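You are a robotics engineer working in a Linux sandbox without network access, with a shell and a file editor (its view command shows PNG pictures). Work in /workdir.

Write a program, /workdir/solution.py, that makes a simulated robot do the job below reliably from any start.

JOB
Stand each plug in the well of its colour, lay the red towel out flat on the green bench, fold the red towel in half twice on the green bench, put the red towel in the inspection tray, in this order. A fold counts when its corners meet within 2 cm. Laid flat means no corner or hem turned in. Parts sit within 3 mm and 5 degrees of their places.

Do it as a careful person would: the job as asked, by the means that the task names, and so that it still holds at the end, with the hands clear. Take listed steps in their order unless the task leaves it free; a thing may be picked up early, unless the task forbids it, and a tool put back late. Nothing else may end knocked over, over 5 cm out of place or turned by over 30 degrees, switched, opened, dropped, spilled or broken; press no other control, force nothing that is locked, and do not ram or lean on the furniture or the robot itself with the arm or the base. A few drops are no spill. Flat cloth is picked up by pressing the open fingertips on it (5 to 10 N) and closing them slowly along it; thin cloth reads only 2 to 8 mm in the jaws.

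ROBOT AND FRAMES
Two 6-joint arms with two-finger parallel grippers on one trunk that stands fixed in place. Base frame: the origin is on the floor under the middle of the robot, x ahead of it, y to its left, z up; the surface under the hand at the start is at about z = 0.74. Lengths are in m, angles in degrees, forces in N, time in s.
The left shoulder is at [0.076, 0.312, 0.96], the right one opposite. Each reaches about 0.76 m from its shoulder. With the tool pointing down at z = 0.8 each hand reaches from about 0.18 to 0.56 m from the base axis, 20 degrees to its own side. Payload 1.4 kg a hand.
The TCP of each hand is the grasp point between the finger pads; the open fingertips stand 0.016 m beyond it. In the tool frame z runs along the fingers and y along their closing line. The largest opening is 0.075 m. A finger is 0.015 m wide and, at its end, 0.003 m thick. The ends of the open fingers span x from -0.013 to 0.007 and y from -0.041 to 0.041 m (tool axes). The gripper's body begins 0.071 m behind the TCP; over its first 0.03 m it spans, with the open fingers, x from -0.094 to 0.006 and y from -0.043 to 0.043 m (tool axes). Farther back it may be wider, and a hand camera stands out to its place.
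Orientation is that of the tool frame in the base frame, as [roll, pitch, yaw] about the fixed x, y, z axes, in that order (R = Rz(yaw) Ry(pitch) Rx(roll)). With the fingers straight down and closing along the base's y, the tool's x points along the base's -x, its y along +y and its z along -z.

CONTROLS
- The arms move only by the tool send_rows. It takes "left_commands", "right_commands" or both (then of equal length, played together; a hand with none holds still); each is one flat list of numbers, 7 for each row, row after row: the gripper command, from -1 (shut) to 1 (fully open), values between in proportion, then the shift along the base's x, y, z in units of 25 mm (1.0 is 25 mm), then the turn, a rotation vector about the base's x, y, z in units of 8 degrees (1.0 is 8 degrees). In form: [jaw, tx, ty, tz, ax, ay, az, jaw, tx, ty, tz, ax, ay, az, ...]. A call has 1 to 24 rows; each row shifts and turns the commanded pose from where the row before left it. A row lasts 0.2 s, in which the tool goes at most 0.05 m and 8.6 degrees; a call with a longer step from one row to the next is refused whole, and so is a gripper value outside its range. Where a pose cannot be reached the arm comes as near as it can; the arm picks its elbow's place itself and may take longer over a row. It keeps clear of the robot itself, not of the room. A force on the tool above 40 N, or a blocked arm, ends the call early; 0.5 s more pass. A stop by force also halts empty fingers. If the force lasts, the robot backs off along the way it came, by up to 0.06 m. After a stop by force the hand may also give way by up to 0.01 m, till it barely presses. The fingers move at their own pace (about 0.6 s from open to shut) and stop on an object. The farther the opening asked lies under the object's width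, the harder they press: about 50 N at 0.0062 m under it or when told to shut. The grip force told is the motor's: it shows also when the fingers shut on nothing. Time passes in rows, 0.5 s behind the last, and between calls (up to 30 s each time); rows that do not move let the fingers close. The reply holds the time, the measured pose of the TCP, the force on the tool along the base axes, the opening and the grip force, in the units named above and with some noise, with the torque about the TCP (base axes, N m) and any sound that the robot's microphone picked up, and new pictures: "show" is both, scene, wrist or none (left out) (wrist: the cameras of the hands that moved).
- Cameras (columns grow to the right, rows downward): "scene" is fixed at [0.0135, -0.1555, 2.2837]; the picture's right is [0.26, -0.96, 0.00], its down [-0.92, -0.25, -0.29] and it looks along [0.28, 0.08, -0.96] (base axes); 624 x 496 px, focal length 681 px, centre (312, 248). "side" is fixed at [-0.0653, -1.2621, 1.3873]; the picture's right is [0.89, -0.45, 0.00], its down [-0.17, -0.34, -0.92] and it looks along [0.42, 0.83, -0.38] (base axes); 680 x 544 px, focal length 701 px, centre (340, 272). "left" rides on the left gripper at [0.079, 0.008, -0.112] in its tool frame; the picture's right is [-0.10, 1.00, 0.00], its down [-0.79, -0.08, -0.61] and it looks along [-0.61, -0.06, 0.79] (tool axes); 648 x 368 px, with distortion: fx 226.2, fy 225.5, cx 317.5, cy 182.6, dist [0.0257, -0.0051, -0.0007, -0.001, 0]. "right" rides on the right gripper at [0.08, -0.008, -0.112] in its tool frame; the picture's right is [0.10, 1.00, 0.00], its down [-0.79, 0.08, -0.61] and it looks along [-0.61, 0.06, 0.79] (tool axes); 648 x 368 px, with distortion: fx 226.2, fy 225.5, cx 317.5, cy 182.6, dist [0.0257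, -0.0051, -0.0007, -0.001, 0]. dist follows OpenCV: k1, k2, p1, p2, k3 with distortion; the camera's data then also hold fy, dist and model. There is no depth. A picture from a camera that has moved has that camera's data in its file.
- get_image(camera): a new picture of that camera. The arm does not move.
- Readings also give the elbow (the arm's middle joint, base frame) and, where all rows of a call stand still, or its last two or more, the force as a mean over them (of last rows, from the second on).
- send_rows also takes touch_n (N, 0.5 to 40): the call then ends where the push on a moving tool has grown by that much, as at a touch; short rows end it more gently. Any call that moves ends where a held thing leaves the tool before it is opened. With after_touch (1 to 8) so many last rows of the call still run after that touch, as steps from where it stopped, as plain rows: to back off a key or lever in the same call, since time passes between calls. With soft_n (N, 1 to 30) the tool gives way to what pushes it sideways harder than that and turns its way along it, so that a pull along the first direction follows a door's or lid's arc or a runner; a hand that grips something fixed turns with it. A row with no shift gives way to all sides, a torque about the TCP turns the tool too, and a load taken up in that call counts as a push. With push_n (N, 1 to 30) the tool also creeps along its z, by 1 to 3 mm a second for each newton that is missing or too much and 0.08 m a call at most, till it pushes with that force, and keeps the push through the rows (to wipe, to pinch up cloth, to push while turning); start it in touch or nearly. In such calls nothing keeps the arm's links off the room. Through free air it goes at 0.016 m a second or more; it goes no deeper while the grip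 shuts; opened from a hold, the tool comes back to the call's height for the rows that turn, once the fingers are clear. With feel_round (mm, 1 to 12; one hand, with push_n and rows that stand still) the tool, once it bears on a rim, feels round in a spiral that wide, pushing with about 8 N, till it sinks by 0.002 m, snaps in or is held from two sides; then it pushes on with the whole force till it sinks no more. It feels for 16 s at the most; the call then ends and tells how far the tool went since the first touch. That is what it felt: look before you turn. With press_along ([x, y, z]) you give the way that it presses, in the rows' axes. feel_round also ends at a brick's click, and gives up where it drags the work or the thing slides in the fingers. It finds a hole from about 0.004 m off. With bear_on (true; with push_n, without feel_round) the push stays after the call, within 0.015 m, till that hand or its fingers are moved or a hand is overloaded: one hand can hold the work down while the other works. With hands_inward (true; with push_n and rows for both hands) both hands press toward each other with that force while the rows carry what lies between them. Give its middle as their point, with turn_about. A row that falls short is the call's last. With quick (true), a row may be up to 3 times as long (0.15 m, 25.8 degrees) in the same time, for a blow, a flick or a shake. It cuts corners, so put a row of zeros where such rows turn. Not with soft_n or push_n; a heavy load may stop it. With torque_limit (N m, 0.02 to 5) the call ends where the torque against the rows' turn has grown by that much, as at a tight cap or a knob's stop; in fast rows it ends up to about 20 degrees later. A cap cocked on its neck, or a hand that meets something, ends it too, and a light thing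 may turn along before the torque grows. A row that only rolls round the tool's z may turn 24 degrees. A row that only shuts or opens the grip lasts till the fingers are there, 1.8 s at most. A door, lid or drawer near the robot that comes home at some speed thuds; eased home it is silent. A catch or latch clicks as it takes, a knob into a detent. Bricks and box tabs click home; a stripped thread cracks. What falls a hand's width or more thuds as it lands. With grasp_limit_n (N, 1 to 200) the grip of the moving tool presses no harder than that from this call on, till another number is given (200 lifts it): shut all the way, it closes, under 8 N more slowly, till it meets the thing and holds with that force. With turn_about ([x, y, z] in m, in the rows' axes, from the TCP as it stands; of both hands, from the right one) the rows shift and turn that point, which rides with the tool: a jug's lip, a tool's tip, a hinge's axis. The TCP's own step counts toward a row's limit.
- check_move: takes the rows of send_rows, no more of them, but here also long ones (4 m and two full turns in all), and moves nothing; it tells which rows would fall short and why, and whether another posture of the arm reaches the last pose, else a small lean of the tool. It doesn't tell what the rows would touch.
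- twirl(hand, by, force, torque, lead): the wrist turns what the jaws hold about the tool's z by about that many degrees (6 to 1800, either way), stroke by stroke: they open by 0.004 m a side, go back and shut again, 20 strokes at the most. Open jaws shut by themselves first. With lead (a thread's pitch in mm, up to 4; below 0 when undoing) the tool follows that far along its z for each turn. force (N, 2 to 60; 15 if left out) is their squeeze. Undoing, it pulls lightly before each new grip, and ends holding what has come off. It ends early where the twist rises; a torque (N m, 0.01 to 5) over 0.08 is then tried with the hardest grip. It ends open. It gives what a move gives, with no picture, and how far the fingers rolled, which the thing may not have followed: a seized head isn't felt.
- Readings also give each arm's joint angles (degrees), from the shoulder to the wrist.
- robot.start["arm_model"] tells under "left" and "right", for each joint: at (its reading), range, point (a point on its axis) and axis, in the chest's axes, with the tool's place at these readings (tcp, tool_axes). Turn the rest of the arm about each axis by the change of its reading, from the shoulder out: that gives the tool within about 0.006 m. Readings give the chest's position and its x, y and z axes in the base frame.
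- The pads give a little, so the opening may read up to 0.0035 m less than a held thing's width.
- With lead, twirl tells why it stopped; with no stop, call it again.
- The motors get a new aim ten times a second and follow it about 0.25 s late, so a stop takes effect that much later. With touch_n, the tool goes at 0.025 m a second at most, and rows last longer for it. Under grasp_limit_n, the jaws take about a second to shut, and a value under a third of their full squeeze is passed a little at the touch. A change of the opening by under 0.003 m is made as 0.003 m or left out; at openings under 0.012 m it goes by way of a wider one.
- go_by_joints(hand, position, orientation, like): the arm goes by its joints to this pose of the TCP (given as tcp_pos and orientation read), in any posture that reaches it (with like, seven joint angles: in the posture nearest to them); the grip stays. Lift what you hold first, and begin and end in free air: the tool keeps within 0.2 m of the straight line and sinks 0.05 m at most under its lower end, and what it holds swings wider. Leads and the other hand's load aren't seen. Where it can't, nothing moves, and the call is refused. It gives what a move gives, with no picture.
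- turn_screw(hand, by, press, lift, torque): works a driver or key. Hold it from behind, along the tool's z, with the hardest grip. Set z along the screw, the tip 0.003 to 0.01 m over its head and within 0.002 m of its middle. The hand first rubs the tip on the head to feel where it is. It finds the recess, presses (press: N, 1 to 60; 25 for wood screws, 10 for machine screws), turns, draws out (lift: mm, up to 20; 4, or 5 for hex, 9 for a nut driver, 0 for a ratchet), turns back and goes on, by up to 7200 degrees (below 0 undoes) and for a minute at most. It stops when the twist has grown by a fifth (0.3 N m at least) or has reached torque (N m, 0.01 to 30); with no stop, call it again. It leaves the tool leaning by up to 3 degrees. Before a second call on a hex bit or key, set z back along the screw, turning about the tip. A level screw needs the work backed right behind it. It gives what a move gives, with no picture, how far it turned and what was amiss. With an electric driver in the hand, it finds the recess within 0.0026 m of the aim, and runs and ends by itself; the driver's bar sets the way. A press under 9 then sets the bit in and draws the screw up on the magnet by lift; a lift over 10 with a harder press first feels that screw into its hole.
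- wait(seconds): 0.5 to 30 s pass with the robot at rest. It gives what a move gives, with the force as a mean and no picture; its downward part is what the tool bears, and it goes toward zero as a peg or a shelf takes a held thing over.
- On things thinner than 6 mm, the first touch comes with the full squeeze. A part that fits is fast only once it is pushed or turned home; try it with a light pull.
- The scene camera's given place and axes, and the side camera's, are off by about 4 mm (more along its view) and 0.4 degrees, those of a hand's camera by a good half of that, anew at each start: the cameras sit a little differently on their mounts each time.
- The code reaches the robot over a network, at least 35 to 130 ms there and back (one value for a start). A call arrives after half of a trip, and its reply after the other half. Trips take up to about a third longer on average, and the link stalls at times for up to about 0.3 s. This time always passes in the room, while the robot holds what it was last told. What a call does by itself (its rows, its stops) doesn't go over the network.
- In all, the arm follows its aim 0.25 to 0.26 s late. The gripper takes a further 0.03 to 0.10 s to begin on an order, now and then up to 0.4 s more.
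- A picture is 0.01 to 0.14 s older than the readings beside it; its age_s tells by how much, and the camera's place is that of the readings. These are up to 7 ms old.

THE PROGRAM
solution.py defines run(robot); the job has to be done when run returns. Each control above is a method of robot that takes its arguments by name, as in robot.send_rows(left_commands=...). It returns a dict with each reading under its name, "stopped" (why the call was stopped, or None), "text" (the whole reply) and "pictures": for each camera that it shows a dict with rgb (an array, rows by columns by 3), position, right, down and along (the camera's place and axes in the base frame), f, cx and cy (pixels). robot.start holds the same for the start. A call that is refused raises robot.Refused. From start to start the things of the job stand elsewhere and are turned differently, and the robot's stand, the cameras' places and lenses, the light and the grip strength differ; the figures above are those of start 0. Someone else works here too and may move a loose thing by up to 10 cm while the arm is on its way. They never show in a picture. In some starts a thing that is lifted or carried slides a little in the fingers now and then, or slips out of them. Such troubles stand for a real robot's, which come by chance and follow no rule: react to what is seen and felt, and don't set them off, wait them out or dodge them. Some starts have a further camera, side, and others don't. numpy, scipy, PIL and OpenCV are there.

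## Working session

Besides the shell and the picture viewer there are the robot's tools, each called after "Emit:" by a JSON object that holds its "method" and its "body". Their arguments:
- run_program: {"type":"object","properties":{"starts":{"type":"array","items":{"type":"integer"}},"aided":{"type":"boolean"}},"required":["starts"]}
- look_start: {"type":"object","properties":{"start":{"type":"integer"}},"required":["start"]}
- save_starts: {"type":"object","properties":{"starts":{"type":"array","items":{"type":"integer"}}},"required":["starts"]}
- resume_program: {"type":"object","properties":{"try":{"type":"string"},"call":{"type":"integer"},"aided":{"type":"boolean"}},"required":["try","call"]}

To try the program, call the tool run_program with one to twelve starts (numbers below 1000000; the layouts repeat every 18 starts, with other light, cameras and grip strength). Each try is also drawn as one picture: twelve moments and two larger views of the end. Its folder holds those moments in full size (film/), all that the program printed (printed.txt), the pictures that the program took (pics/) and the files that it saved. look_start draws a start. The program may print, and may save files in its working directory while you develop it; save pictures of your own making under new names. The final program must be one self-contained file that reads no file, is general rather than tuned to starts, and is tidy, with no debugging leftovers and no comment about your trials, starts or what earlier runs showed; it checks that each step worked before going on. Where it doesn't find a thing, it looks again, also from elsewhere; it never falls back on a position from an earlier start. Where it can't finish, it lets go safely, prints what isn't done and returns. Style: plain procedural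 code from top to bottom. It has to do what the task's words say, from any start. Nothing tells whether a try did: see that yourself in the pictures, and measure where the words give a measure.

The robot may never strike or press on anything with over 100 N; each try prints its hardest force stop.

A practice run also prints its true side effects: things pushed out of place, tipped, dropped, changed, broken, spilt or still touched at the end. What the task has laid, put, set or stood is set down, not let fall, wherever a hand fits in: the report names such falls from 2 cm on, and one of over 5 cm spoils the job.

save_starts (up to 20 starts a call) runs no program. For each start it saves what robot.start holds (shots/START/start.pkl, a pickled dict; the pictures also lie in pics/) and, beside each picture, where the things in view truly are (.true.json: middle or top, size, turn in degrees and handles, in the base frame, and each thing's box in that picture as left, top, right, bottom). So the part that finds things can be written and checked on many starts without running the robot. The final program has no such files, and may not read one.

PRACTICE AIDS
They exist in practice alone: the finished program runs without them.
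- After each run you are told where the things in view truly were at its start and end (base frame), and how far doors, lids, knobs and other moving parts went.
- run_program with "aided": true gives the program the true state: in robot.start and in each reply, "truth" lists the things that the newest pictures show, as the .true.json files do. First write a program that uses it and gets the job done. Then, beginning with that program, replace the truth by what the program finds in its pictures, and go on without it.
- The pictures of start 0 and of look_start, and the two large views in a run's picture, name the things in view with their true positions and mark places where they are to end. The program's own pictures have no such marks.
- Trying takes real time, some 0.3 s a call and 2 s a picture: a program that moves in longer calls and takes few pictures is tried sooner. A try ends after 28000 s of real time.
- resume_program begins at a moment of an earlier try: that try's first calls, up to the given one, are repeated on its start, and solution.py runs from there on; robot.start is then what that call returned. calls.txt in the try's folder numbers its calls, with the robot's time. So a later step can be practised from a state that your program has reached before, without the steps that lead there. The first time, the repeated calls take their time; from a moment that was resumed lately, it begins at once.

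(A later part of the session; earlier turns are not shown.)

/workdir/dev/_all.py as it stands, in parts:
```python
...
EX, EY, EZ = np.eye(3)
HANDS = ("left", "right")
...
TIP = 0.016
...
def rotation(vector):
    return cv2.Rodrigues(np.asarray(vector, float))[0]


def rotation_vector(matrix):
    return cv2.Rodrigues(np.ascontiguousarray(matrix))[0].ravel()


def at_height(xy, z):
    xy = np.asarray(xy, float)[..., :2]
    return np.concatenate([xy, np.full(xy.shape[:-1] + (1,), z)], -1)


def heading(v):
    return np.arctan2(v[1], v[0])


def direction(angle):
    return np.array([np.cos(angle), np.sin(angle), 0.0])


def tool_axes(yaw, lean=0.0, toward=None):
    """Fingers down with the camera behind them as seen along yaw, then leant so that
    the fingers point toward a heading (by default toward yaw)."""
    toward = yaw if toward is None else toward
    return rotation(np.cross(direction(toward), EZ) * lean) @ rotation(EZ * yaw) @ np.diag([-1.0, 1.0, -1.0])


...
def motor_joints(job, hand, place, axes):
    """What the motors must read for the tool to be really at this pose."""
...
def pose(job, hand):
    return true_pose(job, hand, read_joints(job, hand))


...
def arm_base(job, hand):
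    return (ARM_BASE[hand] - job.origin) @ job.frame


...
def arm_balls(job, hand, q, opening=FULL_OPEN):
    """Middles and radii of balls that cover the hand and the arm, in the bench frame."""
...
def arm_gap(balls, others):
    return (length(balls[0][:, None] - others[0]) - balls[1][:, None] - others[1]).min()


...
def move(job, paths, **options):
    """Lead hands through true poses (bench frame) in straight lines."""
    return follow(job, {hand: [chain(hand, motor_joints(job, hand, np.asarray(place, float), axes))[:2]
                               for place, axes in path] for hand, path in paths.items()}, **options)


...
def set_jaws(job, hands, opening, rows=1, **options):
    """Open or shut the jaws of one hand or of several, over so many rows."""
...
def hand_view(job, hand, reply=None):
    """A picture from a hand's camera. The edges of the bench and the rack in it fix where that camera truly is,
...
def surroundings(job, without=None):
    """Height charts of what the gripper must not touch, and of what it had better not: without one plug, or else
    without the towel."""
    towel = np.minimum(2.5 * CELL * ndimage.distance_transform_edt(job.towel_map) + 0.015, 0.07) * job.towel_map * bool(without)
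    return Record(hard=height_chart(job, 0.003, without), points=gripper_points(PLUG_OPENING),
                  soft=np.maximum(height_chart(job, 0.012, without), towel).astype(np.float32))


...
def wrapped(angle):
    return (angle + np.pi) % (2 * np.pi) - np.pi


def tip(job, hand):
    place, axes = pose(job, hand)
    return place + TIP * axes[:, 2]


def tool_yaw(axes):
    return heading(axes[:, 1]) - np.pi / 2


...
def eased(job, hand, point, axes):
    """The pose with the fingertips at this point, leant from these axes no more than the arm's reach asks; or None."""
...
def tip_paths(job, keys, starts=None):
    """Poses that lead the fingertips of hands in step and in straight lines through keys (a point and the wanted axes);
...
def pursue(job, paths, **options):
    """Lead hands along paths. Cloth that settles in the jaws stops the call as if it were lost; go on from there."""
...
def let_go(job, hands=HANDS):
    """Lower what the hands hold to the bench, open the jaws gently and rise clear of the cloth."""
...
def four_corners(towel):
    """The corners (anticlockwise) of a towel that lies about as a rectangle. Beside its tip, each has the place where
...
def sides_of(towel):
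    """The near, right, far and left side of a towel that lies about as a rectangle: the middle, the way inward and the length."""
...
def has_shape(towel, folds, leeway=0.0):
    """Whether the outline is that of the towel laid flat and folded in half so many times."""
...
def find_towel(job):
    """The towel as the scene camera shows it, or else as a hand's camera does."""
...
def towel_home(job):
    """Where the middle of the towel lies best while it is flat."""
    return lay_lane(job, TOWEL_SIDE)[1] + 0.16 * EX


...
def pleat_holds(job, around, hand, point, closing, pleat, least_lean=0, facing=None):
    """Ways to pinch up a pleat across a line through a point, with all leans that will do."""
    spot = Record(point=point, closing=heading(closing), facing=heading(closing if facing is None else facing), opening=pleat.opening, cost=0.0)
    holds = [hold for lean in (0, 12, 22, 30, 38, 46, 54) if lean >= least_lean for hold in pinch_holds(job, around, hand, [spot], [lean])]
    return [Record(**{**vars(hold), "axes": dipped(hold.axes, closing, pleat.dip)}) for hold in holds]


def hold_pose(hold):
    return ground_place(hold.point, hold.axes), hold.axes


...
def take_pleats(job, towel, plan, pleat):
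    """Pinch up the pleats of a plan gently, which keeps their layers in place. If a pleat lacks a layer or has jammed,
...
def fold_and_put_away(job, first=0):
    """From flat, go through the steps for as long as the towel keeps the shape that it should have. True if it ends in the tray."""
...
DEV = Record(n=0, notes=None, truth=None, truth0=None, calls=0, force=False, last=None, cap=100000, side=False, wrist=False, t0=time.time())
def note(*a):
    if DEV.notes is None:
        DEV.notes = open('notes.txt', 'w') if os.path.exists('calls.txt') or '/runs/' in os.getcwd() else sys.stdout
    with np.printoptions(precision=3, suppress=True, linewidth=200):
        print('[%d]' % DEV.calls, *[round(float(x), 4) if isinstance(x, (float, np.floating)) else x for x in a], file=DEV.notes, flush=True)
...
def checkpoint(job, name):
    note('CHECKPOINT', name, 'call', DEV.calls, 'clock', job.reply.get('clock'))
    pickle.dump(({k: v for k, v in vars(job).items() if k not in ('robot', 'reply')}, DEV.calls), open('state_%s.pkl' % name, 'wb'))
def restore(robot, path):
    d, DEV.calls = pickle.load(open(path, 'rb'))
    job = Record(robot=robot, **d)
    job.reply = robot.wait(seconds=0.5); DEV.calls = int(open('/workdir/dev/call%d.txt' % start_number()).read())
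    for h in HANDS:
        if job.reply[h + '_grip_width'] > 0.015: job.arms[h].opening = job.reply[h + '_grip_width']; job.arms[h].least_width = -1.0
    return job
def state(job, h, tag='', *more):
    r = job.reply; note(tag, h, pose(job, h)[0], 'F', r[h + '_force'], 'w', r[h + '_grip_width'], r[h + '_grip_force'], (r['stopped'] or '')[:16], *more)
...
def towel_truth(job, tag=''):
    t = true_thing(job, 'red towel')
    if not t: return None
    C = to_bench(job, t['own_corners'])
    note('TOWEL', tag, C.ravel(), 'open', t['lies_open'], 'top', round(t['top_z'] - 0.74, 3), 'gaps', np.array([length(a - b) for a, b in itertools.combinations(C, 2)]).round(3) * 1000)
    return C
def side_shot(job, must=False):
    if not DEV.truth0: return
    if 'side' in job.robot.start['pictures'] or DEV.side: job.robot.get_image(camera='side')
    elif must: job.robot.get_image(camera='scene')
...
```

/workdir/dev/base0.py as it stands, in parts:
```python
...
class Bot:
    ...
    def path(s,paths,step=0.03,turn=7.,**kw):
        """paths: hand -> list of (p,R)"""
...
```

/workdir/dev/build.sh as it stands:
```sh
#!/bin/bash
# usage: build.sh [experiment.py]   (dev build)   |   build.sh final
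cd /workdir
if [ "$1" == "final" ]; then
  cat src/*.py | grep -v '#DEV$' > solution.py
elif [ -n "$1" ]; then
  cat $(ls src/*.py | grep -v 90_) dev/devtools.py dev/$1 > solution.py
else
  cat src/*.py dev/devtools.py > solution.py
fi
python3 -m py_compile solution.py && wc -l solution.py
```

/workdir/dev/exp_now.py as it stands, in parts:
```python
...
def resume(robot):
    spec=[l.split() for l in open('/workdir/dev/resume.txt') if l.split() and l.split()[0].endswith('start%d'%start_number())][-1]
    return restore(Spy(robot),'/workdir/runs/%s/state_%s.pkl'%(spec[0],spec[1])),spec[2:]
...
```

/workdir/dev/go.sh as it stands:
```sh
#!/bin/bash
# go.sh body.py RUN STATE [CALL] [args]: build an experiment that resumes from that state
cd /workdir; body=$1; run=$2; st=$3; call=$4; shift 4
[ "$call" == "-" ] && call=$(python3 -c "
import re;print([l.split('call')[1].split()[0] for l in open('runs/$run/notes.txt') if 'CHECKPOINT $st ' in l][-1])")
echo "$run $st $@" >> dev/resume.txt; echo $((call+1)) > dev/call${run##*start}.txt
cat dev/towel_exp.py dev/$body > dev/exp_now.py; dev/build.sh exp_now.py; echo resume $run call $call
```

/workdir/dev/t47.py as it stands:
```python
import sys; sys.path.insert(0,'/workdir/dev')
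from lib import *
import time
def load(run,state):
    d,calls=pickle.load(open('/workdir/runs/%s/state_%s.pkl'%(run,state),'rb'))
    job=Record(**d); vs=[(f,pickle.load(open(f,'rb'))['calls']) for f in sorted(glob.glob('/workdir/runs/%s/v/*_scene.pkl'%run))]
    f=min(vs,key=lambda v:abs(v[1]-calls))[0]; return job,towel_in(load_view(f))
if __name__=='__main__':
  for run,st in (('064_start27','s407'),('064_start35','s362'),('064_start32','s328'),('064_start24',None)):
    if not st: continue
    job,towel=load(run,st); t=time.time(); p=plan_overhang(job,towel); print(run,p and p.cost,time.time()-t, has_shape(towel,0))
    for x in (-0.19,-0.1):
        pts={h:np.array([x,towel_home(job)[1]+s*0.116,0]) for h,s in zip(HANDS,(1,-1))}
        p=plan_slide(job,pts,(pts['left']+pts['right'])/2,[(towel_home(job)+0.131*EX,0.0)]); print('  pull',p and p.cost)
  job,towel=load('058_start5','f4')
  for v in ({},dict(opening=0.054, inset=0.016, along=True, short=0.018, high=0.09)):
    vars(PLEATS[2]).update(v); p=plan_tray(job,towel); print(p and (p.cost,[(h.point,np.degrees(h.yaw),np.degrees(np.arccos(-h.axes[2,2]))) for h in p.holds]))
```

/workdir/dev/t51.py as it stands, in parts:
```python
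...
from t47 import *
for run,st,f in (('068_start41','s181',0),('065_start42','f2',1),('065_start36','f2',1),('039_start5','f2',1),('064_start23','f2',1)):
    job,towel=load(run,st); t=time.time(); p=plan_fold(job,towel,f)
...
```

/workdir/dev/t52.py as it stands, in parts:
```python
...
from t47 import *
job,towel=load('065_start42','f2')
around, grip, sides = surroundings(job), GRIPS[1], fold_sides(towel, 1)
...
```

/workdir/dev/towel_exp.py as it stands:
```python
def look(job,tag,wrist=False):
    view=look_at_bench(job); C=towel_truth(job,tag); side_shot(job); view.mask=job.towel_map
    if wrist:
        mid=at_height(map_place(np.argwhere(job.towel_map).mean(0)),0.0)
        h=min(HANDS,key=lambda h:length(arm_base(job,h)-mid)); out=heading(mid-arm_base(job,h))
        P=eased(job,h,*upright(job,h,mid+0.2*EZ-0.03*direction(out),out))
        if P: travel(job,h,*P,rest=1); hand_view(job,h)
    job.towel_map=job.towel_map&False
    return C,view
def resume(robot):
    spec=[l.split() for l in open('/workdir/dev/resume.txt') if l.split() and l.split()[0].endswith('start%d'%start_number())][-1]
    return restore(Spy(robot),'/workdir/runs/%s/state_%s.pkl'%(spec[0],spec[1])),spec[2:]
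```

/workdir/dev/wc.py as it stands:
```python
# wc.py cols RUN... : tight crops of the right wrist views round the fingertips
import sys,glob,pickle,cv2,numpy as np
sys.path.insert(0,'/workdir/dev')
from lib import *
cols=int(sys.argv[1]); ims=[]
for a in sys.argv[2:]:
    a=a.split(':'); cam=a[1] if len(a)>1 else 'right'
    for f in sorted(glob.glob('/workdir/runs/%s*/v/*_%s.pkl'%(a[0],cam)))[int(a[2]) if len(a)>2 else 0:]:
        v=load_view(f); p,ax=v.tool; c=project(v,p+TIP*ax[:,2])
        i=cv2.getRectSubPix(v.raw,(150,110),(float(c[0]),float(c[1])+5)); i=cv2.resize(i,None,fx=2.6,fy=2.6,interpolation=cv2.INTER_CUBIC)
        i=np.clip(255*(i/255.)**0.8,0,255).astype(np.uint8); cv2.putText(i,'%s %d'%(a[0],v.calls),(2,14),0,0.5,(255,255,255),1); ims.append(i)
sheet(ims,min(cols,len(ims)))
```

```bash
cd /workdir && cat dev/t10_body.py | cut -c1-220; for r in runs/04[0-9]_start5 runs/05[0-4]_start5; do echo $r $(grep "TOWEL look" $r/notes.txt | tail -1 | sed 's/.*open/open/') $(grep -h pinched $r/notes.txt | sed 's/.* w //' | cut -c1-6 | tr '\n' ' '); done
```

```text
K=Record(open1=0.030,shift1=0.0,inset=0.014,roll=0,total=0.22,way=1,push=5,over=0.04,wipe=0.025,open2=0.07,shift2=0.0,roll2=0,total2=0.25,low=0.012,endz=0.012)
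def gaps(C):
    return np.array([length(a-b) for a,b in itertools.combinations(C,2)])*1000
def report(job,tag,wrist=False):
    C,view=look(job,tag,wrist); T=towel_in(view); s,g=shape_of(T)
    note('SHAPE',tag,round(T.area/TOWEL_SIDE**2,3),s*1000,g*1000,'gaps',gaps(C))
    checkpoint(job,tag); return T
def truth(job,tag):
    job.robot.get_image(camera='side'); return towel_truth(job,tag)
def do_fold(job,holds,way,start,pleat,roll,total,creep=np.zeros(3)):
    poses={}
    for hold in holds:
        place=ground_place(hold.point,hold.axes); job.arms[hold.hand].opening=hold.opening
        travel(job,hold.hand,place+0.03*EZ,hold.axes,rest=1); poses[hold.hand]=place,hold.axes; job.arms[hold.hand].least_width=1e-4
    for h in poses: job.arms[h].least_width=-1.0
    if not pinch(job,poses,K.push,creep): note('MISSED'); return
    for hold in holds: hold.point=tip(job,hold.hand)
    D=(TOWEL_SIDE-pleat)/2
    table=((0,D+0.035,0),(0,D+K.low,0.5),(0.05,D-0.012,0.7),(total-0.04,0.04,1),(total,0.02,1),(total,K.endz,1))
    stops=[at_height(start+g*way,z) for g,z,_ in table]
    lead(job,{h:k[:2] for h,k in carry_keys(holds,way,stops).items()},speed=0.08,rest=1)
    keys=carry_keys(holds,way,stops,draw_taut(job) if len(poses)==2 else 0.0)
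    for h in keys: keys[h]=[(p,rotation(np.cross(-way,EZ)*np.radians(roll)*r)@a) for (p,a),(_,_,r) in zip(keys[h][2:],table)]
    lead(job,{h:keys[h][:1] for h in keys},speed=0.08,rest=5); truth(job,'hanging')
    lead(job,{h:keys[h][1:] for h in keys},speed=0.08,rest=1); truth(job,'laid'); note('tips',[(tip(job,h),np.degrees(np.arcsin(pose(job,h)[1][:,2]@-way))) for h in keys])
    set_jaws(job,list(keys),0.02,rows=2)
    move(job,{h:[(pose(job,h)[0]+K.wipe*way+z*EZ,pose(job,h)[1]) for z in (0.0,0.07)] for h in keys},speed=0.06); truth(job,'free')
def f1(job,T):
    around,(far,near)=surroundings(job),lay_lane(job,TOWEL_SIDE); way=K.way*EX
    sides=sorted(side_middles(T),key=lambda side:side.inward[1])[::3]; ahead=unit(np.cross(sides[0].tip-sides[1].tip,EZ))
    holds=[pleat_holds(job,around,hand,side.tip+K.inset*side.inward-K.way*K.shift1*ahead,ahead,K.open1) for hand,side in zip(HANDS,sides)]
    holds=[min((h for h in hs if np.sin(h.yaw)*s<0),key=lambda h:h.cost) for hs,s in zip(holds,(1,-1))]
    do_fold(job,holds,way,near-0.005*EX if K.way>0 else near+(0.06+K.total)*EX,K.open1,K.roll,K.total)
def f2(job,T):
    around=surroundings(job); sides=sorted(side_middles(T),key=lambda side:side.inward[1])[::3]; along=unit(sides[0].tip-sides[1].tip)
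    mid=(sides[0].tip+sides[1].tip)/2
    hold=min(pleat_holds(job,around,'right',mid+K.shift2*along,along,K.open2),key=lambda h:h.cost)
    do_fold(job,[hold],-EY,np.array([-0.2,-0.05+K.total2,0]),K.open2,K.roll2,K.total2)
def comb(job,T):
    side=max(side_middles(T),key=lambda s:s.inward[0]); along=np.cross(EZ,side.inward); axes=tool_axes(0,np.radians(-15)); P={}
    for hand,s in zip(HANDS,(1,-1)):
        job.arms[hand].opening=FULL_OPEN; a=ground_place(side.tip+s*0.115*along+0.10*side.inward,axes)
        travel(job,hand,a+0.03*EZ,axes,rest=1); P[hand]=(a,axes)
    press(job,P,4); out=side.tip[0]+BENCH_HALF[0]+K.over; rows=[]
    for by in (-out,0.0,K.over+0.06):
        n=max(3,int(abs(by)/0.012)); rows+=[[1,*job.frame@EX*by/n/0.025,0,0,0]]*n
    send(job,{h:rows for h in HANDS},push_n=4,press_along=[0,0,-1])
    move(job,{hand:[(pose(job,hand)[0]+0.06*EZ,axes)] for hand in P},speed=0.08)
def twist(job,T):
    hand='right'; mid,short,long,yaw=bounding_rectangle(T.outline); mid=at_height(mid,0); turn=-np.pi/2-wrapped(2*yaw)/2
    out=heading(mid-arm_base(job,hand)); axes=tool_axes(out-turn/2 if K.tw else 0.0); job.arms[hand].opening=FULL_OPEN
    if not K.tw: axes=tool_axes(np.pi/2)
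    a=ground_place(mid,axes); travel(job,hand,a+0.03*EZ,axes,rest=1); press(job,{hand:(a,axes)},K.twpush)
    n=12
    for k in range(3):
        send(job,{hand:[[1,0,0,0,0,0,np.degrees(turn)/3/6/8]]*6},push_n=K.twpush,press_along=[0,0,-1]); state(job,hand,'twist'); truth(job,'tw')
    move(job,{hand:[(pose(job,hand)[0]+0.06*EZ,pose(job,hand)[1])]},speed=0.08)
def g2(job,T):
    around,(far,near)=surroundings(job),lay_lane(job,TOWEL_SIDE); way=EX
    sides=sorted(side_middles(T),key=lambda side:side.inward[1])[::3]; ahead=unit(np.cross(sides[0].tip-sides[1].tip,EZ))
    holds=[[h for h in pinch_holds(job,around,hand,[Record(point=side.tip+K.inset2*side.inward-K.shift2*ahead,closing=heading(ahead),opening=K.open2,cost=0)],[K.lean2]) if np.sin(h.yaw)*s<0][0] for hand,side,s in zip(HAN
    note('gap',arm_gap(*(arm_balls(job,h.hand,motor_joints(job,h.hand,ground_place(h.point,h.axes),h.axes),K.open2) for h in holds)))
    do_fold(job,holds,way,near-0.005*EX,K.open2,K.roll2,K.total)
K.tw=1; K.twpush=5; K.inset2=0.016; K.lean2=30
def run(robot):
    job,args=resume(robot); T=towel_in(look_at_bench(job)); job.towel_map&=False
    for k,a in enumerate(args):
        if '=' in a: setattr(K,a.split('=')[0],float(a.split('=')[1])); continue
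        try: globals()[a](job,T)
        except (Slipped,Trouble) as e: note('SLIPPED',repr(e))
        T=report(job,a)
runs/040_start5
runs/041_start5
runs/042_start5
runs/043_start5
runs/044_start5
runs/045_start5
runs/046_start5
runs/047_start5
runs/048_start5
runs/049_start5 open 0.5 top 0.015 gaps [ 9. 352. 349. 352. 350. 7.]
runs/050_start5 open 0.5 top 0.015 gaps [ 10. 354. 351. 354. 352. 6.]
runs/051_start5 open 0.29 top 0.029 gaps [243. 86. 99. 195. 199. 18.]
runs/052_start5
runs/053_start5 open 0.27 top 0.04 gaps [99. 69. 28. 93. 99. 88.] 0.0049 0.0088 0.0053
runs/054_start5 open 0.3 top 0.045 gaps [105. 80. 33. 56. 114. 95.] 0.0145 0.0163 0.0151grep: runs/048_start5/notes.txt: No such file or directory
grep: runs/048_start5/notes.txt: No such file or directory
```

```bash
cd /workdir && cat > dev/t15_body.py <<'E'
Z=Record(opening=0.034, depth=0.023, squeeze=200, dip=0.05, creep=0.6, least=0.0015, most=0.02, tilt=40, yaw=0, low=0.018, ahead=0.0, wide=0.04, top=0.10, turn=0, tray=False, go=0.015, rows=2, slide=None)
def plan_flip(job,towel):
    around=surroundings(job); near,right,far,left=sides_of(towel)
    corners=sorted(four_corners(towel),key=lambda c:-c.meeting@near.inward)
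    fars,nears=(sorted(cs,key=lambda c:-c.meeting[1]) for cs in (corners[:2],corners[2:]))
    options=[]
    for hand,a,b,s in zip(HANDS,fars,nears,(1,-1)):
        closing=direction(heading(a.inward)-s*np.radians(Z.turn))
        pin=a.meeting+(Z.depth+0.003)*a.inward
        holds=pleat_holds(job,around,hand,pin-Z.opening/2*closing,closing,Z)
        for h in holds:
            h.end=b.meeting+(Z.depth+0.003)*b.inward-Z.ahead*near.inward; h.side=s
        options.append(holds)
    plans=[]
    for holds in itertools.product(*options):
        keys={}
        for h in holds:
            start=hold_pose(h)[0]+TIP*h.axes[:,2]
            def axes(t):
                yaw=tool_yaw(h.axes)-h.side*np.radians(Z.yaw)*t
                goal=rotation(np.cross(EZ,-near.inward)*np.radians(Z.tilt))@tool_axes(yaw)
                return rotation(rotation_vector(goal@h.axes.T)*t)@h.axes
            keys[h.hand]=[(at_height(start+share*(h.end-start),z),axes(t)) for share,z,t in ((0.02,0.03,0),(0.2,0.8*Z.top,0.3),(0.5,Z.top,0.7),(0.8,0.7*Z.top,1),(0.95,Z.low+0.015,1),(1,Z.low,1))]
        balls=[arm_balls(job,h.hand,motor_joints(job,h.hand,*hold_pose(h)),h.opening) for h in holds]
        gap=arm_gap(*balls)
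        if gap>0.008: plans.append(Record(cost=sum(h.cost for h in holds),holds=holds,way=-near.inward,keys=keys,starts={h.hand:hold_pose(h) for h in holds}))
    for plan in sorted(plans,key=lambda p:p.cost)[:12]:
        plan.paths=tip_paths(job,plan.keys,plan.starts)
        if plan.paths:
            note('PLAN',plan.cost,[(h.point,round(np.degrees(wrapped(h.yaw))),round(np.degrees(np.arccos(min(1,-h.axes[2,2]))))) for h in plan.holds],[plan.paths[h][-1][1][:,2] for h in HANDS])
            return plan
    note('NOPLAN',len(plans),[len(o) for o in options])
def shot(job,tag):
    [hand_view(job,h) for h in HANDS]; side_shot(job,True); towel_truth(job,tag); [state(job,h,'  at',tip(job,h)) for h in HANDS]
def flip(job,towel):
    plan=plan_flip(job,towel)
    if not take_pleats(job,towel,plan,Z): return
    shot(job,'pinch')
    pursue(job,plan.paths,speed=0.10,rest=2); shot(job,'laid')
    set_jaws(job,HANDS,Z.wide,rows=Z.rows); shot(job,'opened')
    ends={h:pose(job,h) for h in HANDS}
    move(job,{h:[(p+Z.go*plan.way+up*EZ,a) for up in (0.01,0.07)] for h,(p,a) in ends.items()},speed=0.06); shot(job,'risen')
def run(robot):
    job,args=resume(robot)
    DEV.force=True
    for a in args:
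        if "=" in a: exec(a,globals())
    note('Z',vars(Z))
    towel=find_towel(job); has_shape(towel,1); flip(job,towel); let_go(job)
    towel=find_towel(job); has_shape(towel,2); checkpoint(job,'q')
    if Z.tray: note('RESULT',fold_and_put_away(job,4))
E
cat > dev/t60.py <<'E'
import sys; sys.path.insert(0,'/workdir/dev')
from t47 import *
import _all
src=open('/workdir/dev/t15_body.py').read()
exec(src[:src.index('def run')],vars(_all))
for a in sys.argv[1:]:
  print(a); exec(a,vars(_all))
  for run,st in (('073_start41','f2'),('065_start42','f2'),('065_start36','f2'),('039_start5','f2'),('064_start23','f2'),('072_start60','f2'),('072_start57','f2')):
    job,towel=load(run,st); print(run,sides_of(towel)[0].tip,arm_base(job,'left'),end=' '); p=_all.plan_flip(job,towel)
E
python3 dev/t60.py Z.yaw=0 Z.yaw=45 Z.yaw=90 2>&1 | sed 's/array//g' | cut -c1-260
```

```text
Z.yaw=0
073_start41 [-0.341  0.17   0.   ] [-0.532  0.475  0.22 ] [0] NOPLAN 9 [3, 3]
065_start42 [-0.325  0.079  0.   ] [-0.449  0.383  0.22 ] [0] NOPLAN 19 [5, 4]
065_start36 [-0.339  0.052  0.   ] [-0.485  0.333  0.22 ] [0] NOPLAN 19 [5, 4]
039_start5 [-0.347  0.188  0.   ] [-0.533  0.486  0.22 ] [0] NOPLAN 9 [3, 3]
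064_start23 [-0.342  0.17   0.   ] [-0.542  0.476  0.22 ] [0] NOPLAN 9 [3, 3]
072_start60 [-0.321  0.081  0.   ] [-0.449  0.373  0.22 ] [0] NOPLAN 16 [4, 4]
072_start57 [-0.31   0.054  0.   ] [-0.492  0.325  0.22 ] [0] NOPLAN 12 [4, 3]
Z.yaw=45
073_start41 [-0.341  0.17   0.   ] [-0.532  0.475  0.22 ] [0] NOPLAN 9 [3, 3]
065_start42 [-0.325  0.079  0.   ] [-0.449  0.383  0.22 ] [0] NOPLAN 19 [5, 4]
065_start36 [-0.339  0.052  0.   ] [-0.485  0.333  0.22 ] [0] NOPLAN 19 [5, 4]
039_start5 [-0.347  0.188  0.   ] [-0.533  0.486  0.22 ] [0] NOPLAN 9 [3, 3]
064_start23 [-0.342  0.17   0.   ] [-0.542  0.476  0.22 ] [0] NOPLAN 9 [3, 3]
072_start60 [-0.321  0.081  0.   ] [-0.449  0.373  0.22 ] [0] NOPLAN 16 [4, 4]
072_start57 [-0.31   0.054  0.   ] [-0.492  0.325  0.22 ] [0] NOPLAN 12 [4, 3]
Z.yaw=90
073_start41 [-0.341  0.17   0.   ] [-0.532  0.475  0.22 ] [0] NOPLAN 9 [3, 3]
065_start42 [-0.325  0.079  0.   ] [-0.449  0.383  0.22 ] [0] NOPLAN 19 [5, 4]
065_start36 [-0.339  0.052  0.   ] [-0.485  0.333  0.22 ] [0] NOPLAN 19 [5, 4]
039_start5 [-0.347  0.188  0.   ] [-0.533  0.486  0.22 ] [0] NOPLAN 9 [3, 3]
064_start23 [-0.342  0.17   0.   ] [-0.542  0.476  0.22 ] [0] NOPLAN 9 [3, 3]
072_start60 [-0.321  0.081  0.   ] [-0.449  0.373  0.22 ] [0] NOPLAN 16 [4, 4]
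072_start57 [-0.31   0.054  0.   ] [-0.492  0.325  0.22 ] [0] NOPLAN 12 [4, 3]
```

```bash
cd /workdir && python3 dev/t60.py "Z.yaw=0;Z.tilt=0" "Z.yaw=0;Z.tilt=15" "Z.yaw=-45;Z.tilt=0" "Z.yaw=-45;Z.tilt=20" "Z.yaw=45;Z.tilt=10" 2>&1 | sed 's/array//g; s/\[-0.[0-9]* *0.[0-9]* *0.22 \]//' | cut -c1-230; cat > dev/t61.py <<'E'
import sys; sys.path.insert(0,'/workdir/dev')
from t47 import *
for run,st in (('073_start41','f2'),('065_start42','f2'),('065_start36','f2')):
    job,towel=load(run,st); y=towel_home(job)[1]; print(run,arm_base(job,'left'),y)
    for x in (-0.32,-0.29,-0.26):
      for tilt in (0,20,40):
        out=[]
        for yaw in (0,45,90,135):
            qs={};P={}
            for h,s in zip(HANDS,(1,-1)):
                ax=rotation(np.cross(EZ,-EX)*np.radians(tilt))@tool_axes(-s*np.radians(yaw)); P[h]=eased(job,h,np.array([x,y+s*0.072,0.018]),ax)
                if P[h]: qs[h]=motor_joints(job,h,*P[h])
            out.append('%3d: %s'%(yaw,'gap %3.0f tilt %3.0f'%(1000*arm_gap(*(arm_balls(job,h,qs[h],0.04) for h in HANDS)),np.degrees(np.arcsin(P['right'][1][0,2]))) if len(qs)==2 else 'none            '))
        print('  x',x,'tilt %2d'%tilt,' | '.join(out))
E
python3 dev/t61.py
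```

```text
Z.yaw=0;Z.tilt=0
073_start41 [-0.341  0.17   0.   ]  [0] NOPLAN 9 [3, 3]
065_start42 [-0.325  0.079  0.   ]  [0] NOPLAN 19 [5, 4]
065_start36 [-0.339  0.052  0.   ]  [0] NOPLAN 19 [5, 4]
039_start5 [-0.347  0.188  0.   ]  [0] NOPLAN 9 [3, 3]
064_start23 [-0.342  0.17   0.   ]  [0] NOPLAN 9 [3, 3]
072_start60 [-0.321  0.081  0.   ]  [0] NOPLAN 16 [4, 4]
072_start57 [-0.31   0.054  0.   ]  [0] NOPLAN 12 [4, 3]
Z.yaw=0;Z.tilt=15
073_start41 [-0.341  0.17   0.   ]  [0] NOPLAN 9 [3, 3]
065_start42 [-0.325  0.079  0.   ]  [0] NOPLAN 19 [5, 4]
065_start36 [-0.339  0.052  0.   ]  [0] NOPLAN 19 [5, 4]
039_start5 [-0.347  0.188  0.   ]  [0] NOPLAN 9 [3, 3]
064_start23 [-0.342  0.17   0.   ]  [0] NOPLAN 9 [3, 3]
072_start60 [-0.321  0.081  0.   ]  [0] NOPLAN 16 [4, 4]
072_start57 [-0.31   0.054  0.   ]  [0] NOPLAN 12 [4, 3]
Z.yaw=-45;Z.tilt=0
073_start41 [-0.341  0.17   0.   ]  [0] NOPLAN 9 [3, 3]
065_start42 [-0.325  0.079  0.   ]  [0] NOPLAN 19 [5, 4]
065_start36 [-0.339  0.052  0.   ]  [0] NOPLAN 19 [5, 4]
039_start5 [-0.347  0.188  0.   ]  [0] NOPLAN 9 [3, 3]
064_start23 [-0.342  0.17   0.   ]  [0] NOPLAN 9 [3, 3]
072_start60 [-0.321  0.081  0.   ]  [0] NOPLAN 16 [4, 4]
072_start57 [-0.31   0.054  0.   ]  [0] NOPLAN 12 [4, 3]
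Z.yaw=-45;Z.tilt=20
073_start41 [-0.341  0.17   0.   ]  [0] NOPLAN 9 [3, 3]
065_start42 [-0.325  0.079  0.   ]  [0] NOPLAN 19 [5, 4]
065_start36 [-0.339  0.052  0.   ]  [0] NOPLAN 19 [5, 4]
039_start5 [-0.347  0.188  0.   ]  [0] NOPLAN 9 [3, 3]
064_start23 [-0.342  0.17   0.   ]  [0] NOPLAN 9 [3, 3]
072_start60 [-0.321  0.081  0.   ]  [0] NOPLAN 16 [4, 4]
072_start57 [-0.31   0.054  0.   ]  [0] NOPLAN 12 [4, 3]
Z.yaw=45;Z.tilt=10
073_start41 [-0.341  0.17   0.   ]  [0] NOPLAN 9 [3, 3]
065_start42 [-0.325  0.079  0.   ]  [0] NOPLAN 19 [5, 4]
065_start36 [-0.339  0.052  0.   ]  [0] NOPLAN 19 [5, 4]
039_start5 [-0.347  0.188  0.   ]  [0] NOPLAN 9 [3, 3]
064_start23 [-0.342  0.17   0.   ]  [0] NOPLAN 9 [3, 3]
072_start60 [-0.321  0.081  0.   ]  [0] NOPLAN 16 [4, 4]
072_start57 [-0.31   0.054  0.   ]  [0] NOPLAN 12 [4, 3]
073_start41 [-0.532  0.475  0.22 ] 0.17504875269459313
  x -0.32 tilt  0   0: gap  -8 tilt   0 |  45: gap -72 tilt   0 |  90: gap -63 tilt   0 | 135: gap -68 tilt   0
  x -0.32 tilt 20   0: gap  -9 tilt   0 |  45: gap -92 tilt  12 |  90: gap -66 tilt  20 | 135: gap -63 tilt   8
  x -0.32 tilt 40   0: gap  -9 tilt   0 |  45: gap -72 tilt   8 |  90: gap -65 tilt  24 | 135: gap -63 tilt   8
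  x -0.29 tilt  0   0: gap  -3 tilt   0 |  45: gap -70 tilt   0 |  90: gap -63 tilt   0 | 135: gap -72 tilt   0
  x -0.29 tilt 20   0: gap -37 tilt  11 |  45: gap -72 tilt  20 |  90: gap -62 tilt  20 | 135: gap -65 tilt  20
  x -0.29 tilt 40   0: gap  -7 tilt   8 |  45: gap -71 tilt  24 |  90: gap -74 tilt  37 | 135: gap -63 tilt  28
  x -0.26 tilt  0   0: gap   2 tilt   0 |  45: gap -66 tilt   0 |  90: gap -62 tilt   0 | 135: gap -72 tilt   0
  x -0.26 tilt 20   0: gap  -6 tilt  20 |  45: gap -71 tilt  20 |  90: gap -62 tilt  20 | 135: gap -69 tilt  20
  x -0.26 tilt 40   0: gap  -7 tilt  24 |  45: gap -71 tilt  40 |  90: gap -65 tilt  40 | 135: gap -57 tilt  34
065_start42 [-0.449  0.383  0.22 ] 0.08323689338607716
  x -0.32 tilt  0   0: gap -44 tilt  -2 |  45: gap -75 tilt -12 |  90: gap -80 tilt -32 | 135: none            
  x -0.32 tilt 20   0: gap -19 tilt  -4 |  45: gap -75 tilt -12 |  90: none             | 135: none            
  x -0.32 tilt 40   0: gap -19 tilt  -4 |  45: none             |  90: none             | 135: none            
  x -0.29 tilt  0   0: gap -37 tilt  -2 |  45: gap -61 tilt  -2 |  90: gap -67 tilt  -8 | 135: gap -67 tilt -32
  x -0.29 tilt 20   0: gap -13 tilt  -4 |  45: gap -90 tilt   6 |  90: gap -67 tilt  -8 | 135: none            
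  x -0.29 tilt 40   0: gap -13 tilt  -4 |  45: none             |  90: none             | 135: none            
  x -0.26 tilt  0   0: gap -30 tilt  -3 |  45: gap -76 tilt   0 |  90: gap -62 tilt   0 | 135: gap -75 tilt -12
  x -0.26 tilt 20   0: gap  -8 tilt  -4 |  45: gap -98 tilt   7 |  90: gap -58 tilt   8 | 135: gap -75 tilt -12
  x -0.26 tilt 40   0: gap  -8 tilt  -4 |  45: gap -61 tilt   0 |  90: gap -58 tilt   8 | 135: none            
065_start36 [-0.485  0.333  0.22 ] 0.06115445774947409
  x -0.32 tilt  0   0: gap -15 tilt  -4 |  45: gap -84 tilt  -4 |  90: gap -76 tilt  -4 | 135: gap -78 tilt -28
  x -0.32 tilt 20   0: gap -15 tilt  -4 |  45: gap -89 tilt  -8 |  90: gap -68 tilt  -4 | 135: none            
  x -0.32 tilt 40   0: gap -15 tilt  -4 |  45: none             |  90: gap -68 tilt  -4 | 135: none            
  x -0.29 tilt  0   0: gap -20 tilt  -4 |  45: gap -64 tilt   0 |  90: gap -67 tilt   0 | 135: gap -74 tilt  -5
  x -0.29 tilt 20   0: gap  -9 tilt  -4 |  45: gap -82 tilt   0 |  90: gap -68 tilt  12 | 135: gap -68 tilt  -8
  x -0.29 tilt 40   0: gap  -9 tilt  -4 |  45: gap -64 tilt   0 |  90: gap -68 tilt  12 | 135: none            
  x -0.26 tilt  0   0: gap  -6 tilt   0 |  45: gap -65 tilt   0 |  90: gap -67 tilt   0 | 135: gap -61 tilt   0
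  x -0.26 tilt 20   0: gap  -9 tilt   0 |  45: gap -76 tilt   8 |  90: gap -71 tilt  20 | 135: gap -61 tilt  12
  x -0.26 tilt 40   0: gap  -9 tilt   0 |  45: gap -76 tilt   8 |  90: gap -68 tilt  28 | 135: gap -61 tilt  12
```

```bash
cd /workdir && python3 - <<'E'
p='dev/t15_body.py'; s=open(p).read()
s=s.replace("goal=rotation(np.cross(EZ,-near.inward)*np.radians(Z.tilt))@tool_axes(yaw)","goal=rotation(np.cross(EZ,-near.inward)*np.radians(Z.tilt))@rotation(-near.inward*h.side*np.radians(Z.lean))@tool_axes(yaw)")
s=s.replace("tilt=40, yaw=0,","tilt=10, lean=35, yaw=0,")
open(p,'w').write(s)
E
python3 dev/t60.py "Z.yaw=0;Z.tilt=0;Z.lean=35" "Z.yaw=0;Z.tilt=20;Z.lean=42" "Z.yaw=45;Z.tilt=10;Z.lean=45" "Z.yaw=90;Z.tilt=10;Z.lean=45" "Z.yaw=-45;Z.tilt=10;Z.lean=30" 2>&1 | sed 's/array//g; s/\[-0.[0-9]* *0.[0-9]* *0.22 \]//; s/  0.   \]/]/g' | cut -c1-230
```

```text
Z.yaw=0;Z.tilt=0;Z.lean=35
073_start41 [-0.341  0.17 ]  [0] PLAN 9.7508 [(([0.005, 0.265, 0.   ]), -43, 38), (([0.008, 0.102, 0.   ]), 47, 38)] [([ 0.024, -0.573, -0.819]), ([-0.024,  0.573, -0.819])]
065_start42 [-0.325  0.079]  [0] NOPLAN 19 [5, 4]
065_start36 [-0.339  0.052]  [0] PLAN 4.8509 [(([-0.004,  0.163,]), -40, 22), (([0.017, 0.003, 0.   ]), 50, 30)] [([-0.273, -0.17 , -0.947]), ([-0.312,  0.573, -0.758])]
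039_start5 [-0.347  0.188]  [0] PLAN 8.0091 [(([0.004, 0.26 , 0.   ]), -46, 38), (([-0.001,  0.101,]), 44, 30)] [([-0.015, -0.573, -0.819]), ([ 0.015,  0.573, -0.819])]
064_start23 [-0.342  0.17 ]  [0] PLAN 8.0201 [(([0.001, 0.267, 0.   ]), -42, 30), (([0.013, 0.107, 0.   ]), 48, 38)] [([ 0.036, -0.572, -0.819]), ([-0.036,  0.572, -0.819])]
072_start60 [-0.321  0.081]  [0] NOPLAN 16 [4, 4]
072_start57 [-0.31   0.054]  [0] PLAN 8.6115 [(([0.006, 0.164, 0.   ]), -40, 22), (([0.017, 0.005, 0.   ]), 50, 38)] [([-0.109, -0.569, -0.815]), ([-0.063,  0.57 , -0.819])]
Z.yaw=0;Z.tilt=20;Z.lean=42
073_start41 [-0.341  0.17 ]  [0] PLAN 9.7508 [(([0.005, 0.265, 0.   ]), -43, 38), (([0.008, 0.102, 0.   ]), 47, 38)] [([ 0.176, -0.538, -0.825]), ([ 0.226,  0.679, -0.698])]
065_start42 [-0.325  0.079]  [0] NOPLAN 19 [5, 4]
065_start36 [-0.339  0.052]  [0] NOPLAN 19 [5, 4]
039_start5 [-0.347  0.188]  [0] PLAN 8.0091 [(([0.004, 0.26 , 0.   ]), -46, 38), (([-0.001,  0.101,]), 44, 30)] [([ 0.203, -0.638, -0.743]), ([ 0.126,  0.499, -0.858])]
064_start23 [-0.342  0.17 ]  [0] PLAN 8.0201 [(([0.001, 0.267, 0.   ]), -42, 30), (([0.013, 0.107, 0.   ]), 48, 38)] [([ 0.092, -0.652, -0.753]), ([ 0.212,  0.684, -0.698])]
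072_start60 [-0.321  0.081]  [0] NOPLAN 16 [4, 4]
072_start57 [-0.31   0.054]  [0] PLAN 8.6115 [(([0.006, 0.164, 0.   ]), -40, 22), (([0.017, 0.005, 0.   ]), 50, 38)] [([-0.049, -0.246, -0.968]), ([ 0.179,  0.693, -0.698])]
Z.yaw=45;Z.tilt=10;Z.lean=45
073_start41 [-0.341  0.17 ]  [0] PLAN 9.7508 [(([0.005, 0.265, 0.   ]), -43, 38), (([0.008, 0.102, 0.   ]), 47, 38)] [([ 0.152, -0.701, -0.696]), ([ 0.094,  0.712, -0.696])]
065_start42 [-0.325  0.079]  [0] PLAN 3.5134 [(([0.016, 0.182, 0.   ]), -41, 22), (([0.029, 0.025, 0.   ]), 49, 22)] [([-0.195, -0.701, -0.686]), ([-0.242,  0.712, -0.659])]
065_start36 [-0.339  0.052]  [0] PLAN 4.8509 [(([-0.004,  0.163,]), -40, 22), (([0.017, 0.003, 0.   ]), 50, 30)] [([-0.034, -0.699, -0.715]), ([-0.066,  0.713, -0.698])]
039_start5 [-0.347  0.188]  [0] PLAN 8.0091 [(([0.004, 0.26 , 0.   ]), -46, 38), (([-0.001,  0.101,]), 44, 30)] [([ 0.104, -0.71 , -0.696]), ([ 0.141,  0.704, -0.696])]
064_start23 [-0.342  0.17 ]  [0] PLAN 8.0201 [(([0.001, 0.267, 0.   ]), -42, 30), (([0.013, 0.107, 0.   ]), 48, 38)] [([ 0.167, -0.698, -0.696]), ([ 0.078,  0.713, -0.696])]
072_start60 [-0.321  0.081]  [0] PLAN 3.7973 [(([0.026, 0.16 , 0.   ]), -45, 22), (([ 0.029, -0.002,]), 45, 22)] [([-0.149, -0.711, -0.687]), ([-0.194,  0.702, -0.685])]
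072_start57 [-0.31   0.054]  [0] PLAN 8.6115 [(([0.006, 0.164, 0.   ]), -40, 22), (([0.017, 0.005, 0.   ]), 50, 38)] [([ 0.199, -0.689, -0.696]), ([-0.164,  0.455, -0.875])]
Z.yaw=90;Z.tilt=10;Z.lean=45
073_start41 [-0.341  0.17 ]  [0] PLAN 9.7508 [(([0.005, 0.265, 0.   ]), -43, 38), (([0.008, 0.102, 0.   ]), 47, 38)] [([ 0.119, -0.664, -0.738]), ([ 0.094,  0.712, -0.696])]
065_start42 [-0.325  0.079]  [0] NOPLAN 19 [5, 4]
065_start36 [-0.339  0.052]  [0] PLAN 4.8509 [(([-0.004,  0.163,]), -40, 22), (([0.017, 0.003, 0.   ]), 50, 30)] [([-0.23 , -0.699, -0.678]), ([-0.396, -0.001, -0.918])]
039_start5 [-0.347  0.188]  [0] PLAN 8.0091 [(([0.004, 0.26 , 0.   ]), -46, 38), (([-0.001,  0.101,]), 44, 30)] [([ 0.071, -0.673, -0.736]), ([-0.007,  0.705, -0.709])]
064_start23 [-0.342  0.17 ]  [0] PLAN 8.0201 [(([0.001, 0.267, 0.   ]), -42, 30), (([0.013, 0.107, 0.   ]), 48, 38)] [([ 0.118, -0.698, -0.706]), ([ 0.078,  0.713, -0.696])]
072_start60 [-0.321  0.081]  [0] NOPLAN 16 [4, 4]
072_start57 [-0.31   0.054]  [0] PLAN 8.6115 [(([0.006, 0.164, 0.   ]), -40, 22), (([0.017, 0.005, 0.   ]), 50, 38)] [([-0.   , -0.688, -0.725]), ([ 0.014,  0.677, -0.736])]
Z.yaw=-45;Z.tilt=10;Z.lean=30
073_start41 [-0.341  0.17 ]  [0] PLAN 9.7508 [(([0.005, 0.265, 0.   ]), -43, 38), (([0.008, 0.102, 0.   ]), 47, 38)] [([ 0.004, -0.302, -0.953]), ([-0.05 ,  0.506, -0.861])]
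065_start42 [-0.325  0.079]  [0] PLAN 3.5134 [(([0.016, 0.182, 0.   ]), -41, 22), (([0.029, 0.025, 0.   ]), 49, 22)] [([-0.033, -0.159, -0.987]), ([-0.079,  0.177, -0.981])]
065_start36 [-0.339  0.052]  [0] PLAN 4.8509 [(([-0.004,  0.163,]), -40, 22), (([0.017, 0.003, 0.   ]), 50, 30)] [([-0.057, -0.18 , -0.982]), ([-0.134,  0.127, -0.983])]
039_start5 [-0.347  0.188]  [0] PLAN 8.0091 [(([0.004, 0.26 , 0.   ]), -46, 38), (([-0.001,  0.101,]), 44, 30)] [([-0.031, -0.315, -0.949]), ([-0.049,  0.256, -0.965])]
064_start23 [-0.342  0.17 ]  [0] PLAN 8.0201 [(([0.001, 0.267, 0.   ]), -42, 30), (([0.013, 0.107, 0.   ]), 48, 38)] [([ 0.011, -0.301, -0.953]), ([-0.061,  0.508, -0.859])]
072_start60 [-0.321  0.081]  [0] PLAN 3.7973 [(([0.026, 0.16 , 0.   ]), -45, 22), (([ 0.029, -0.002,]), 45, 22)] [([-0.087, -0.182, -0.979]), ([-0.068,  0.1  , -0.993])]
072_start57 [-0.31   0.054]  [0] PLAN 8.6115 [(([0.006, 0.164, 0.   ]), -40, 22), (([0.017, 0.005, 0.   ]), 50, 38)] [([-0.018, -0.249, -0.968]), ([-0.085,  0.514, -0.853])]
```

```bash
cd /workdir && dev/go.sh t15_body.py 073_start41 f2 - "Z.yaw=45;Z.tilt=10;Z.lean=45"
```

```text
2603 solution.py
resume 073_start41 call 231
```

Emit:
{"method": "resume_program", "body": {"try": "073_start41", "call": 231, "aided": true}}

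```text
start 41: the program ran to its end; ended at 473 s after 43 calls; force stops 0; side effects: kt white on the floor; kt yellow on the floor; kt orange on the floor; kt green on the floor; kt blue on the floor; kt black on the floor; picture: runs/075_start41/film.png
truly, at the start (base frame, m): white setting plug middle [0.359, 0.187, 0.768], turned -33.0 degrees; yellow setting plug middle [0.316, 0.2, 0.768], turned -112.0 degrees; orange setting plug middle [0.542, 0.149, 0.768], turned 27.0 degrees; green setting plug middle [0.463, 0.13, 0.768], turned -95.0 degrees; blue setting plug middle [0.477, 0.247, 0.768], turned -91.0 degrees; black setting plug middle [0.356, 0.131, 0.768], turned -125.0 degrees; red towel middle [0.462, -0.087, 0.76], its own corners [[0.484, -0.096, 0.741], [0.523, -0.2, 0.755], [0.392, -0.033, 0.741], [0.467, 0.024, 0.741]], 21% lying open; green bench top [0.598, -0.18, 0.74], turned -90.0 degrees; inspection tray top [0.497, -0.47, 0.744], turned -90.0 degrees; inspection tray middle [0.458, -0.47, 0.752], turned -90.0 degrees
truly, at the end (base frame, m): yellow setting plug middle [0.302, 0.302, 0.01], turned 57.0 degrees; red towel middle [0.307, -0.015, 0.744], its own corners [[0.353, -0.03, 0.748], [0.215, -0.081, 0.721], [0.231, -0.099, 0.724], [0.234, -0.099, 0.727]], 25% lying open; green bench top [0.598, -0.18, 0.74], turned -90.0 degrees; inspection tray top [0.497, -0.47, 0.744], turned -90.0 degrees; inspection tray middle [0.458, -0.47, 0.752], turned -90.0 degrees
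```

```bash
cd /workdir; cat > dev/n.sh <<'E'
#!/bin/bash
cd /workdir; r=$(ls runs | tail -1); grep -v "view \|wrong\|CHECKPOINT\| Z {" runs/$r/notes.txt | sed 's/array//g; s/np.float64//g; s/  */ /g; s/0\.\([0-9][0-9][0-9]\)/.\1/g' | cut -c1-190; cat runs/$r/printed.txt | tail -5
E
chmod +x dev/n.sh; dev/n.sh; python3 dev/wc.py 4 075:right:1 075:left:1; cp dev/a.png dev/b.png; python3 dev/tw.py 1 side,scene 5 312 2; python3 -c "
import cv2,numpy as np
a,b=cv2.imread('dev/a.png'),cv2.imread('dev/b.png'); w=max(a.shape[1],b.shape[1]); f=lambda i:np.pad(i,((0,0),(0,w-i.shape[1]),(0,0))); cv2.imwrite('dev/a.png',np.vstack([f(b),f(a)]))"
```

```text
[233] TOWEL look [ .016 .098 .001 .014 .093 .001 -0.34 .085 .001 -.335 .083 .001] open 0.51 top 0.01 gaps [ 5. 356. 351. 354. 349. 5.]
[234] SHAPE 1 .499 [172.643 176.229 353.114 355.947] 5.9655
[234] PLAN 9.7509 [(([.005, .265, 0. ]), -43, 38), (([.008, .102, 0. ]), 47, 38)] [([ 0.15 , -.702, -.696]), ([ .096, .711, -.696])]
[251] pinched left [.005 0.25 .016] F [1.6, 1.8, 9.9] w .0019 57.0 [.013 .242 .004]
[251] pinched right [.009 .116 .017] F [2.4, -1.8, 7.9] w .0019 57.3 [.016 .124 .005]
[252] TOWEL pleat [ 0.03 0.11 .007 .014 .118 .002 -.319 .086 .001 -.314 .085 .001] open 0.49 top .017 gaps [ 19. 350. 345. 335. 330. 5.]
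[255] TOWEL pinch [ 0.03 0.11 .007 .014 .118 .002 -.319 .086 .001 -.314 .085 .001] open 0.49 top .017 gaps [ 19. 350. 345. 335. 330. 5.]
[255] at left [.005 0.25 .017] F [1.6, 1.8, 9.9] w .0019 57.0 [.013 .242 .005]
[255] at right [.009 .116 .017] F [2.4, -1.8, 7.9] w .0019 57.3 [.016 .124 .005]
[260] TOWEL laid [-.223 .167 .008 -.331 0.1 .005 -.347 .085 .001 -.341 .085 0. ] open 0.25 top .029 gaps [127. 149. 144. 22. 19. 6.]
[260] at left [-.338 .246 .025] F [-0.6, -0.9, 6.4] w .0019 56.9 [-.335 .235 .013]
[260] at right [-.332 .096 0.02 ] F [-0.8, -1.2, 9.3] w .0015 57.5 [-0.33 .107 .008]
[264] TOWEL opened [-.228 .163 .008 -.332 0.1 .005 -.355 .087 .002 -0.35 .086 .001] open 0.24 top .029 gaps [122. 148. 144. 27. 23. 5.]
[264] at left [-.337 .246 .026] F [0.3, 0.4, 5.6] w .0208 0.1 [-.334 .235 .015]
[264] at right [-.329 .099 .022] F [-0.7, -1.0, 1.3] w .0208 0.2 [-.327 0.11 .011]
[268] TOWEL risen [-.245 0.15 .008 -.383 .099 -.019 -.367 .081 -.016 -.364 .081 -.013] open 0.25 top .032 gaps [150. 142. 139. 24. 27. 4.]
[268] at left [-.361 .254 .087] F [0.1, -0.6, -1.2] w .0397 0.1 [-.359 .244 .075]
[268] at right [-.354 .087 .081] F [0.7, 0.7, -1.8] w .0397 0.1 [-.353 .098 .069]
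[273] TOWEL look [-.245 0.15 .008 -.383 .099 -.019 -.367 .081 -.016 -.364 .081 -.013] open 0.25 top .032 gaps [150. 142. 139. 24. 27. 4.]
[274] SHAPE 2 .239 [158.987 176.266 177.472 179.384] 18.7552
8
```

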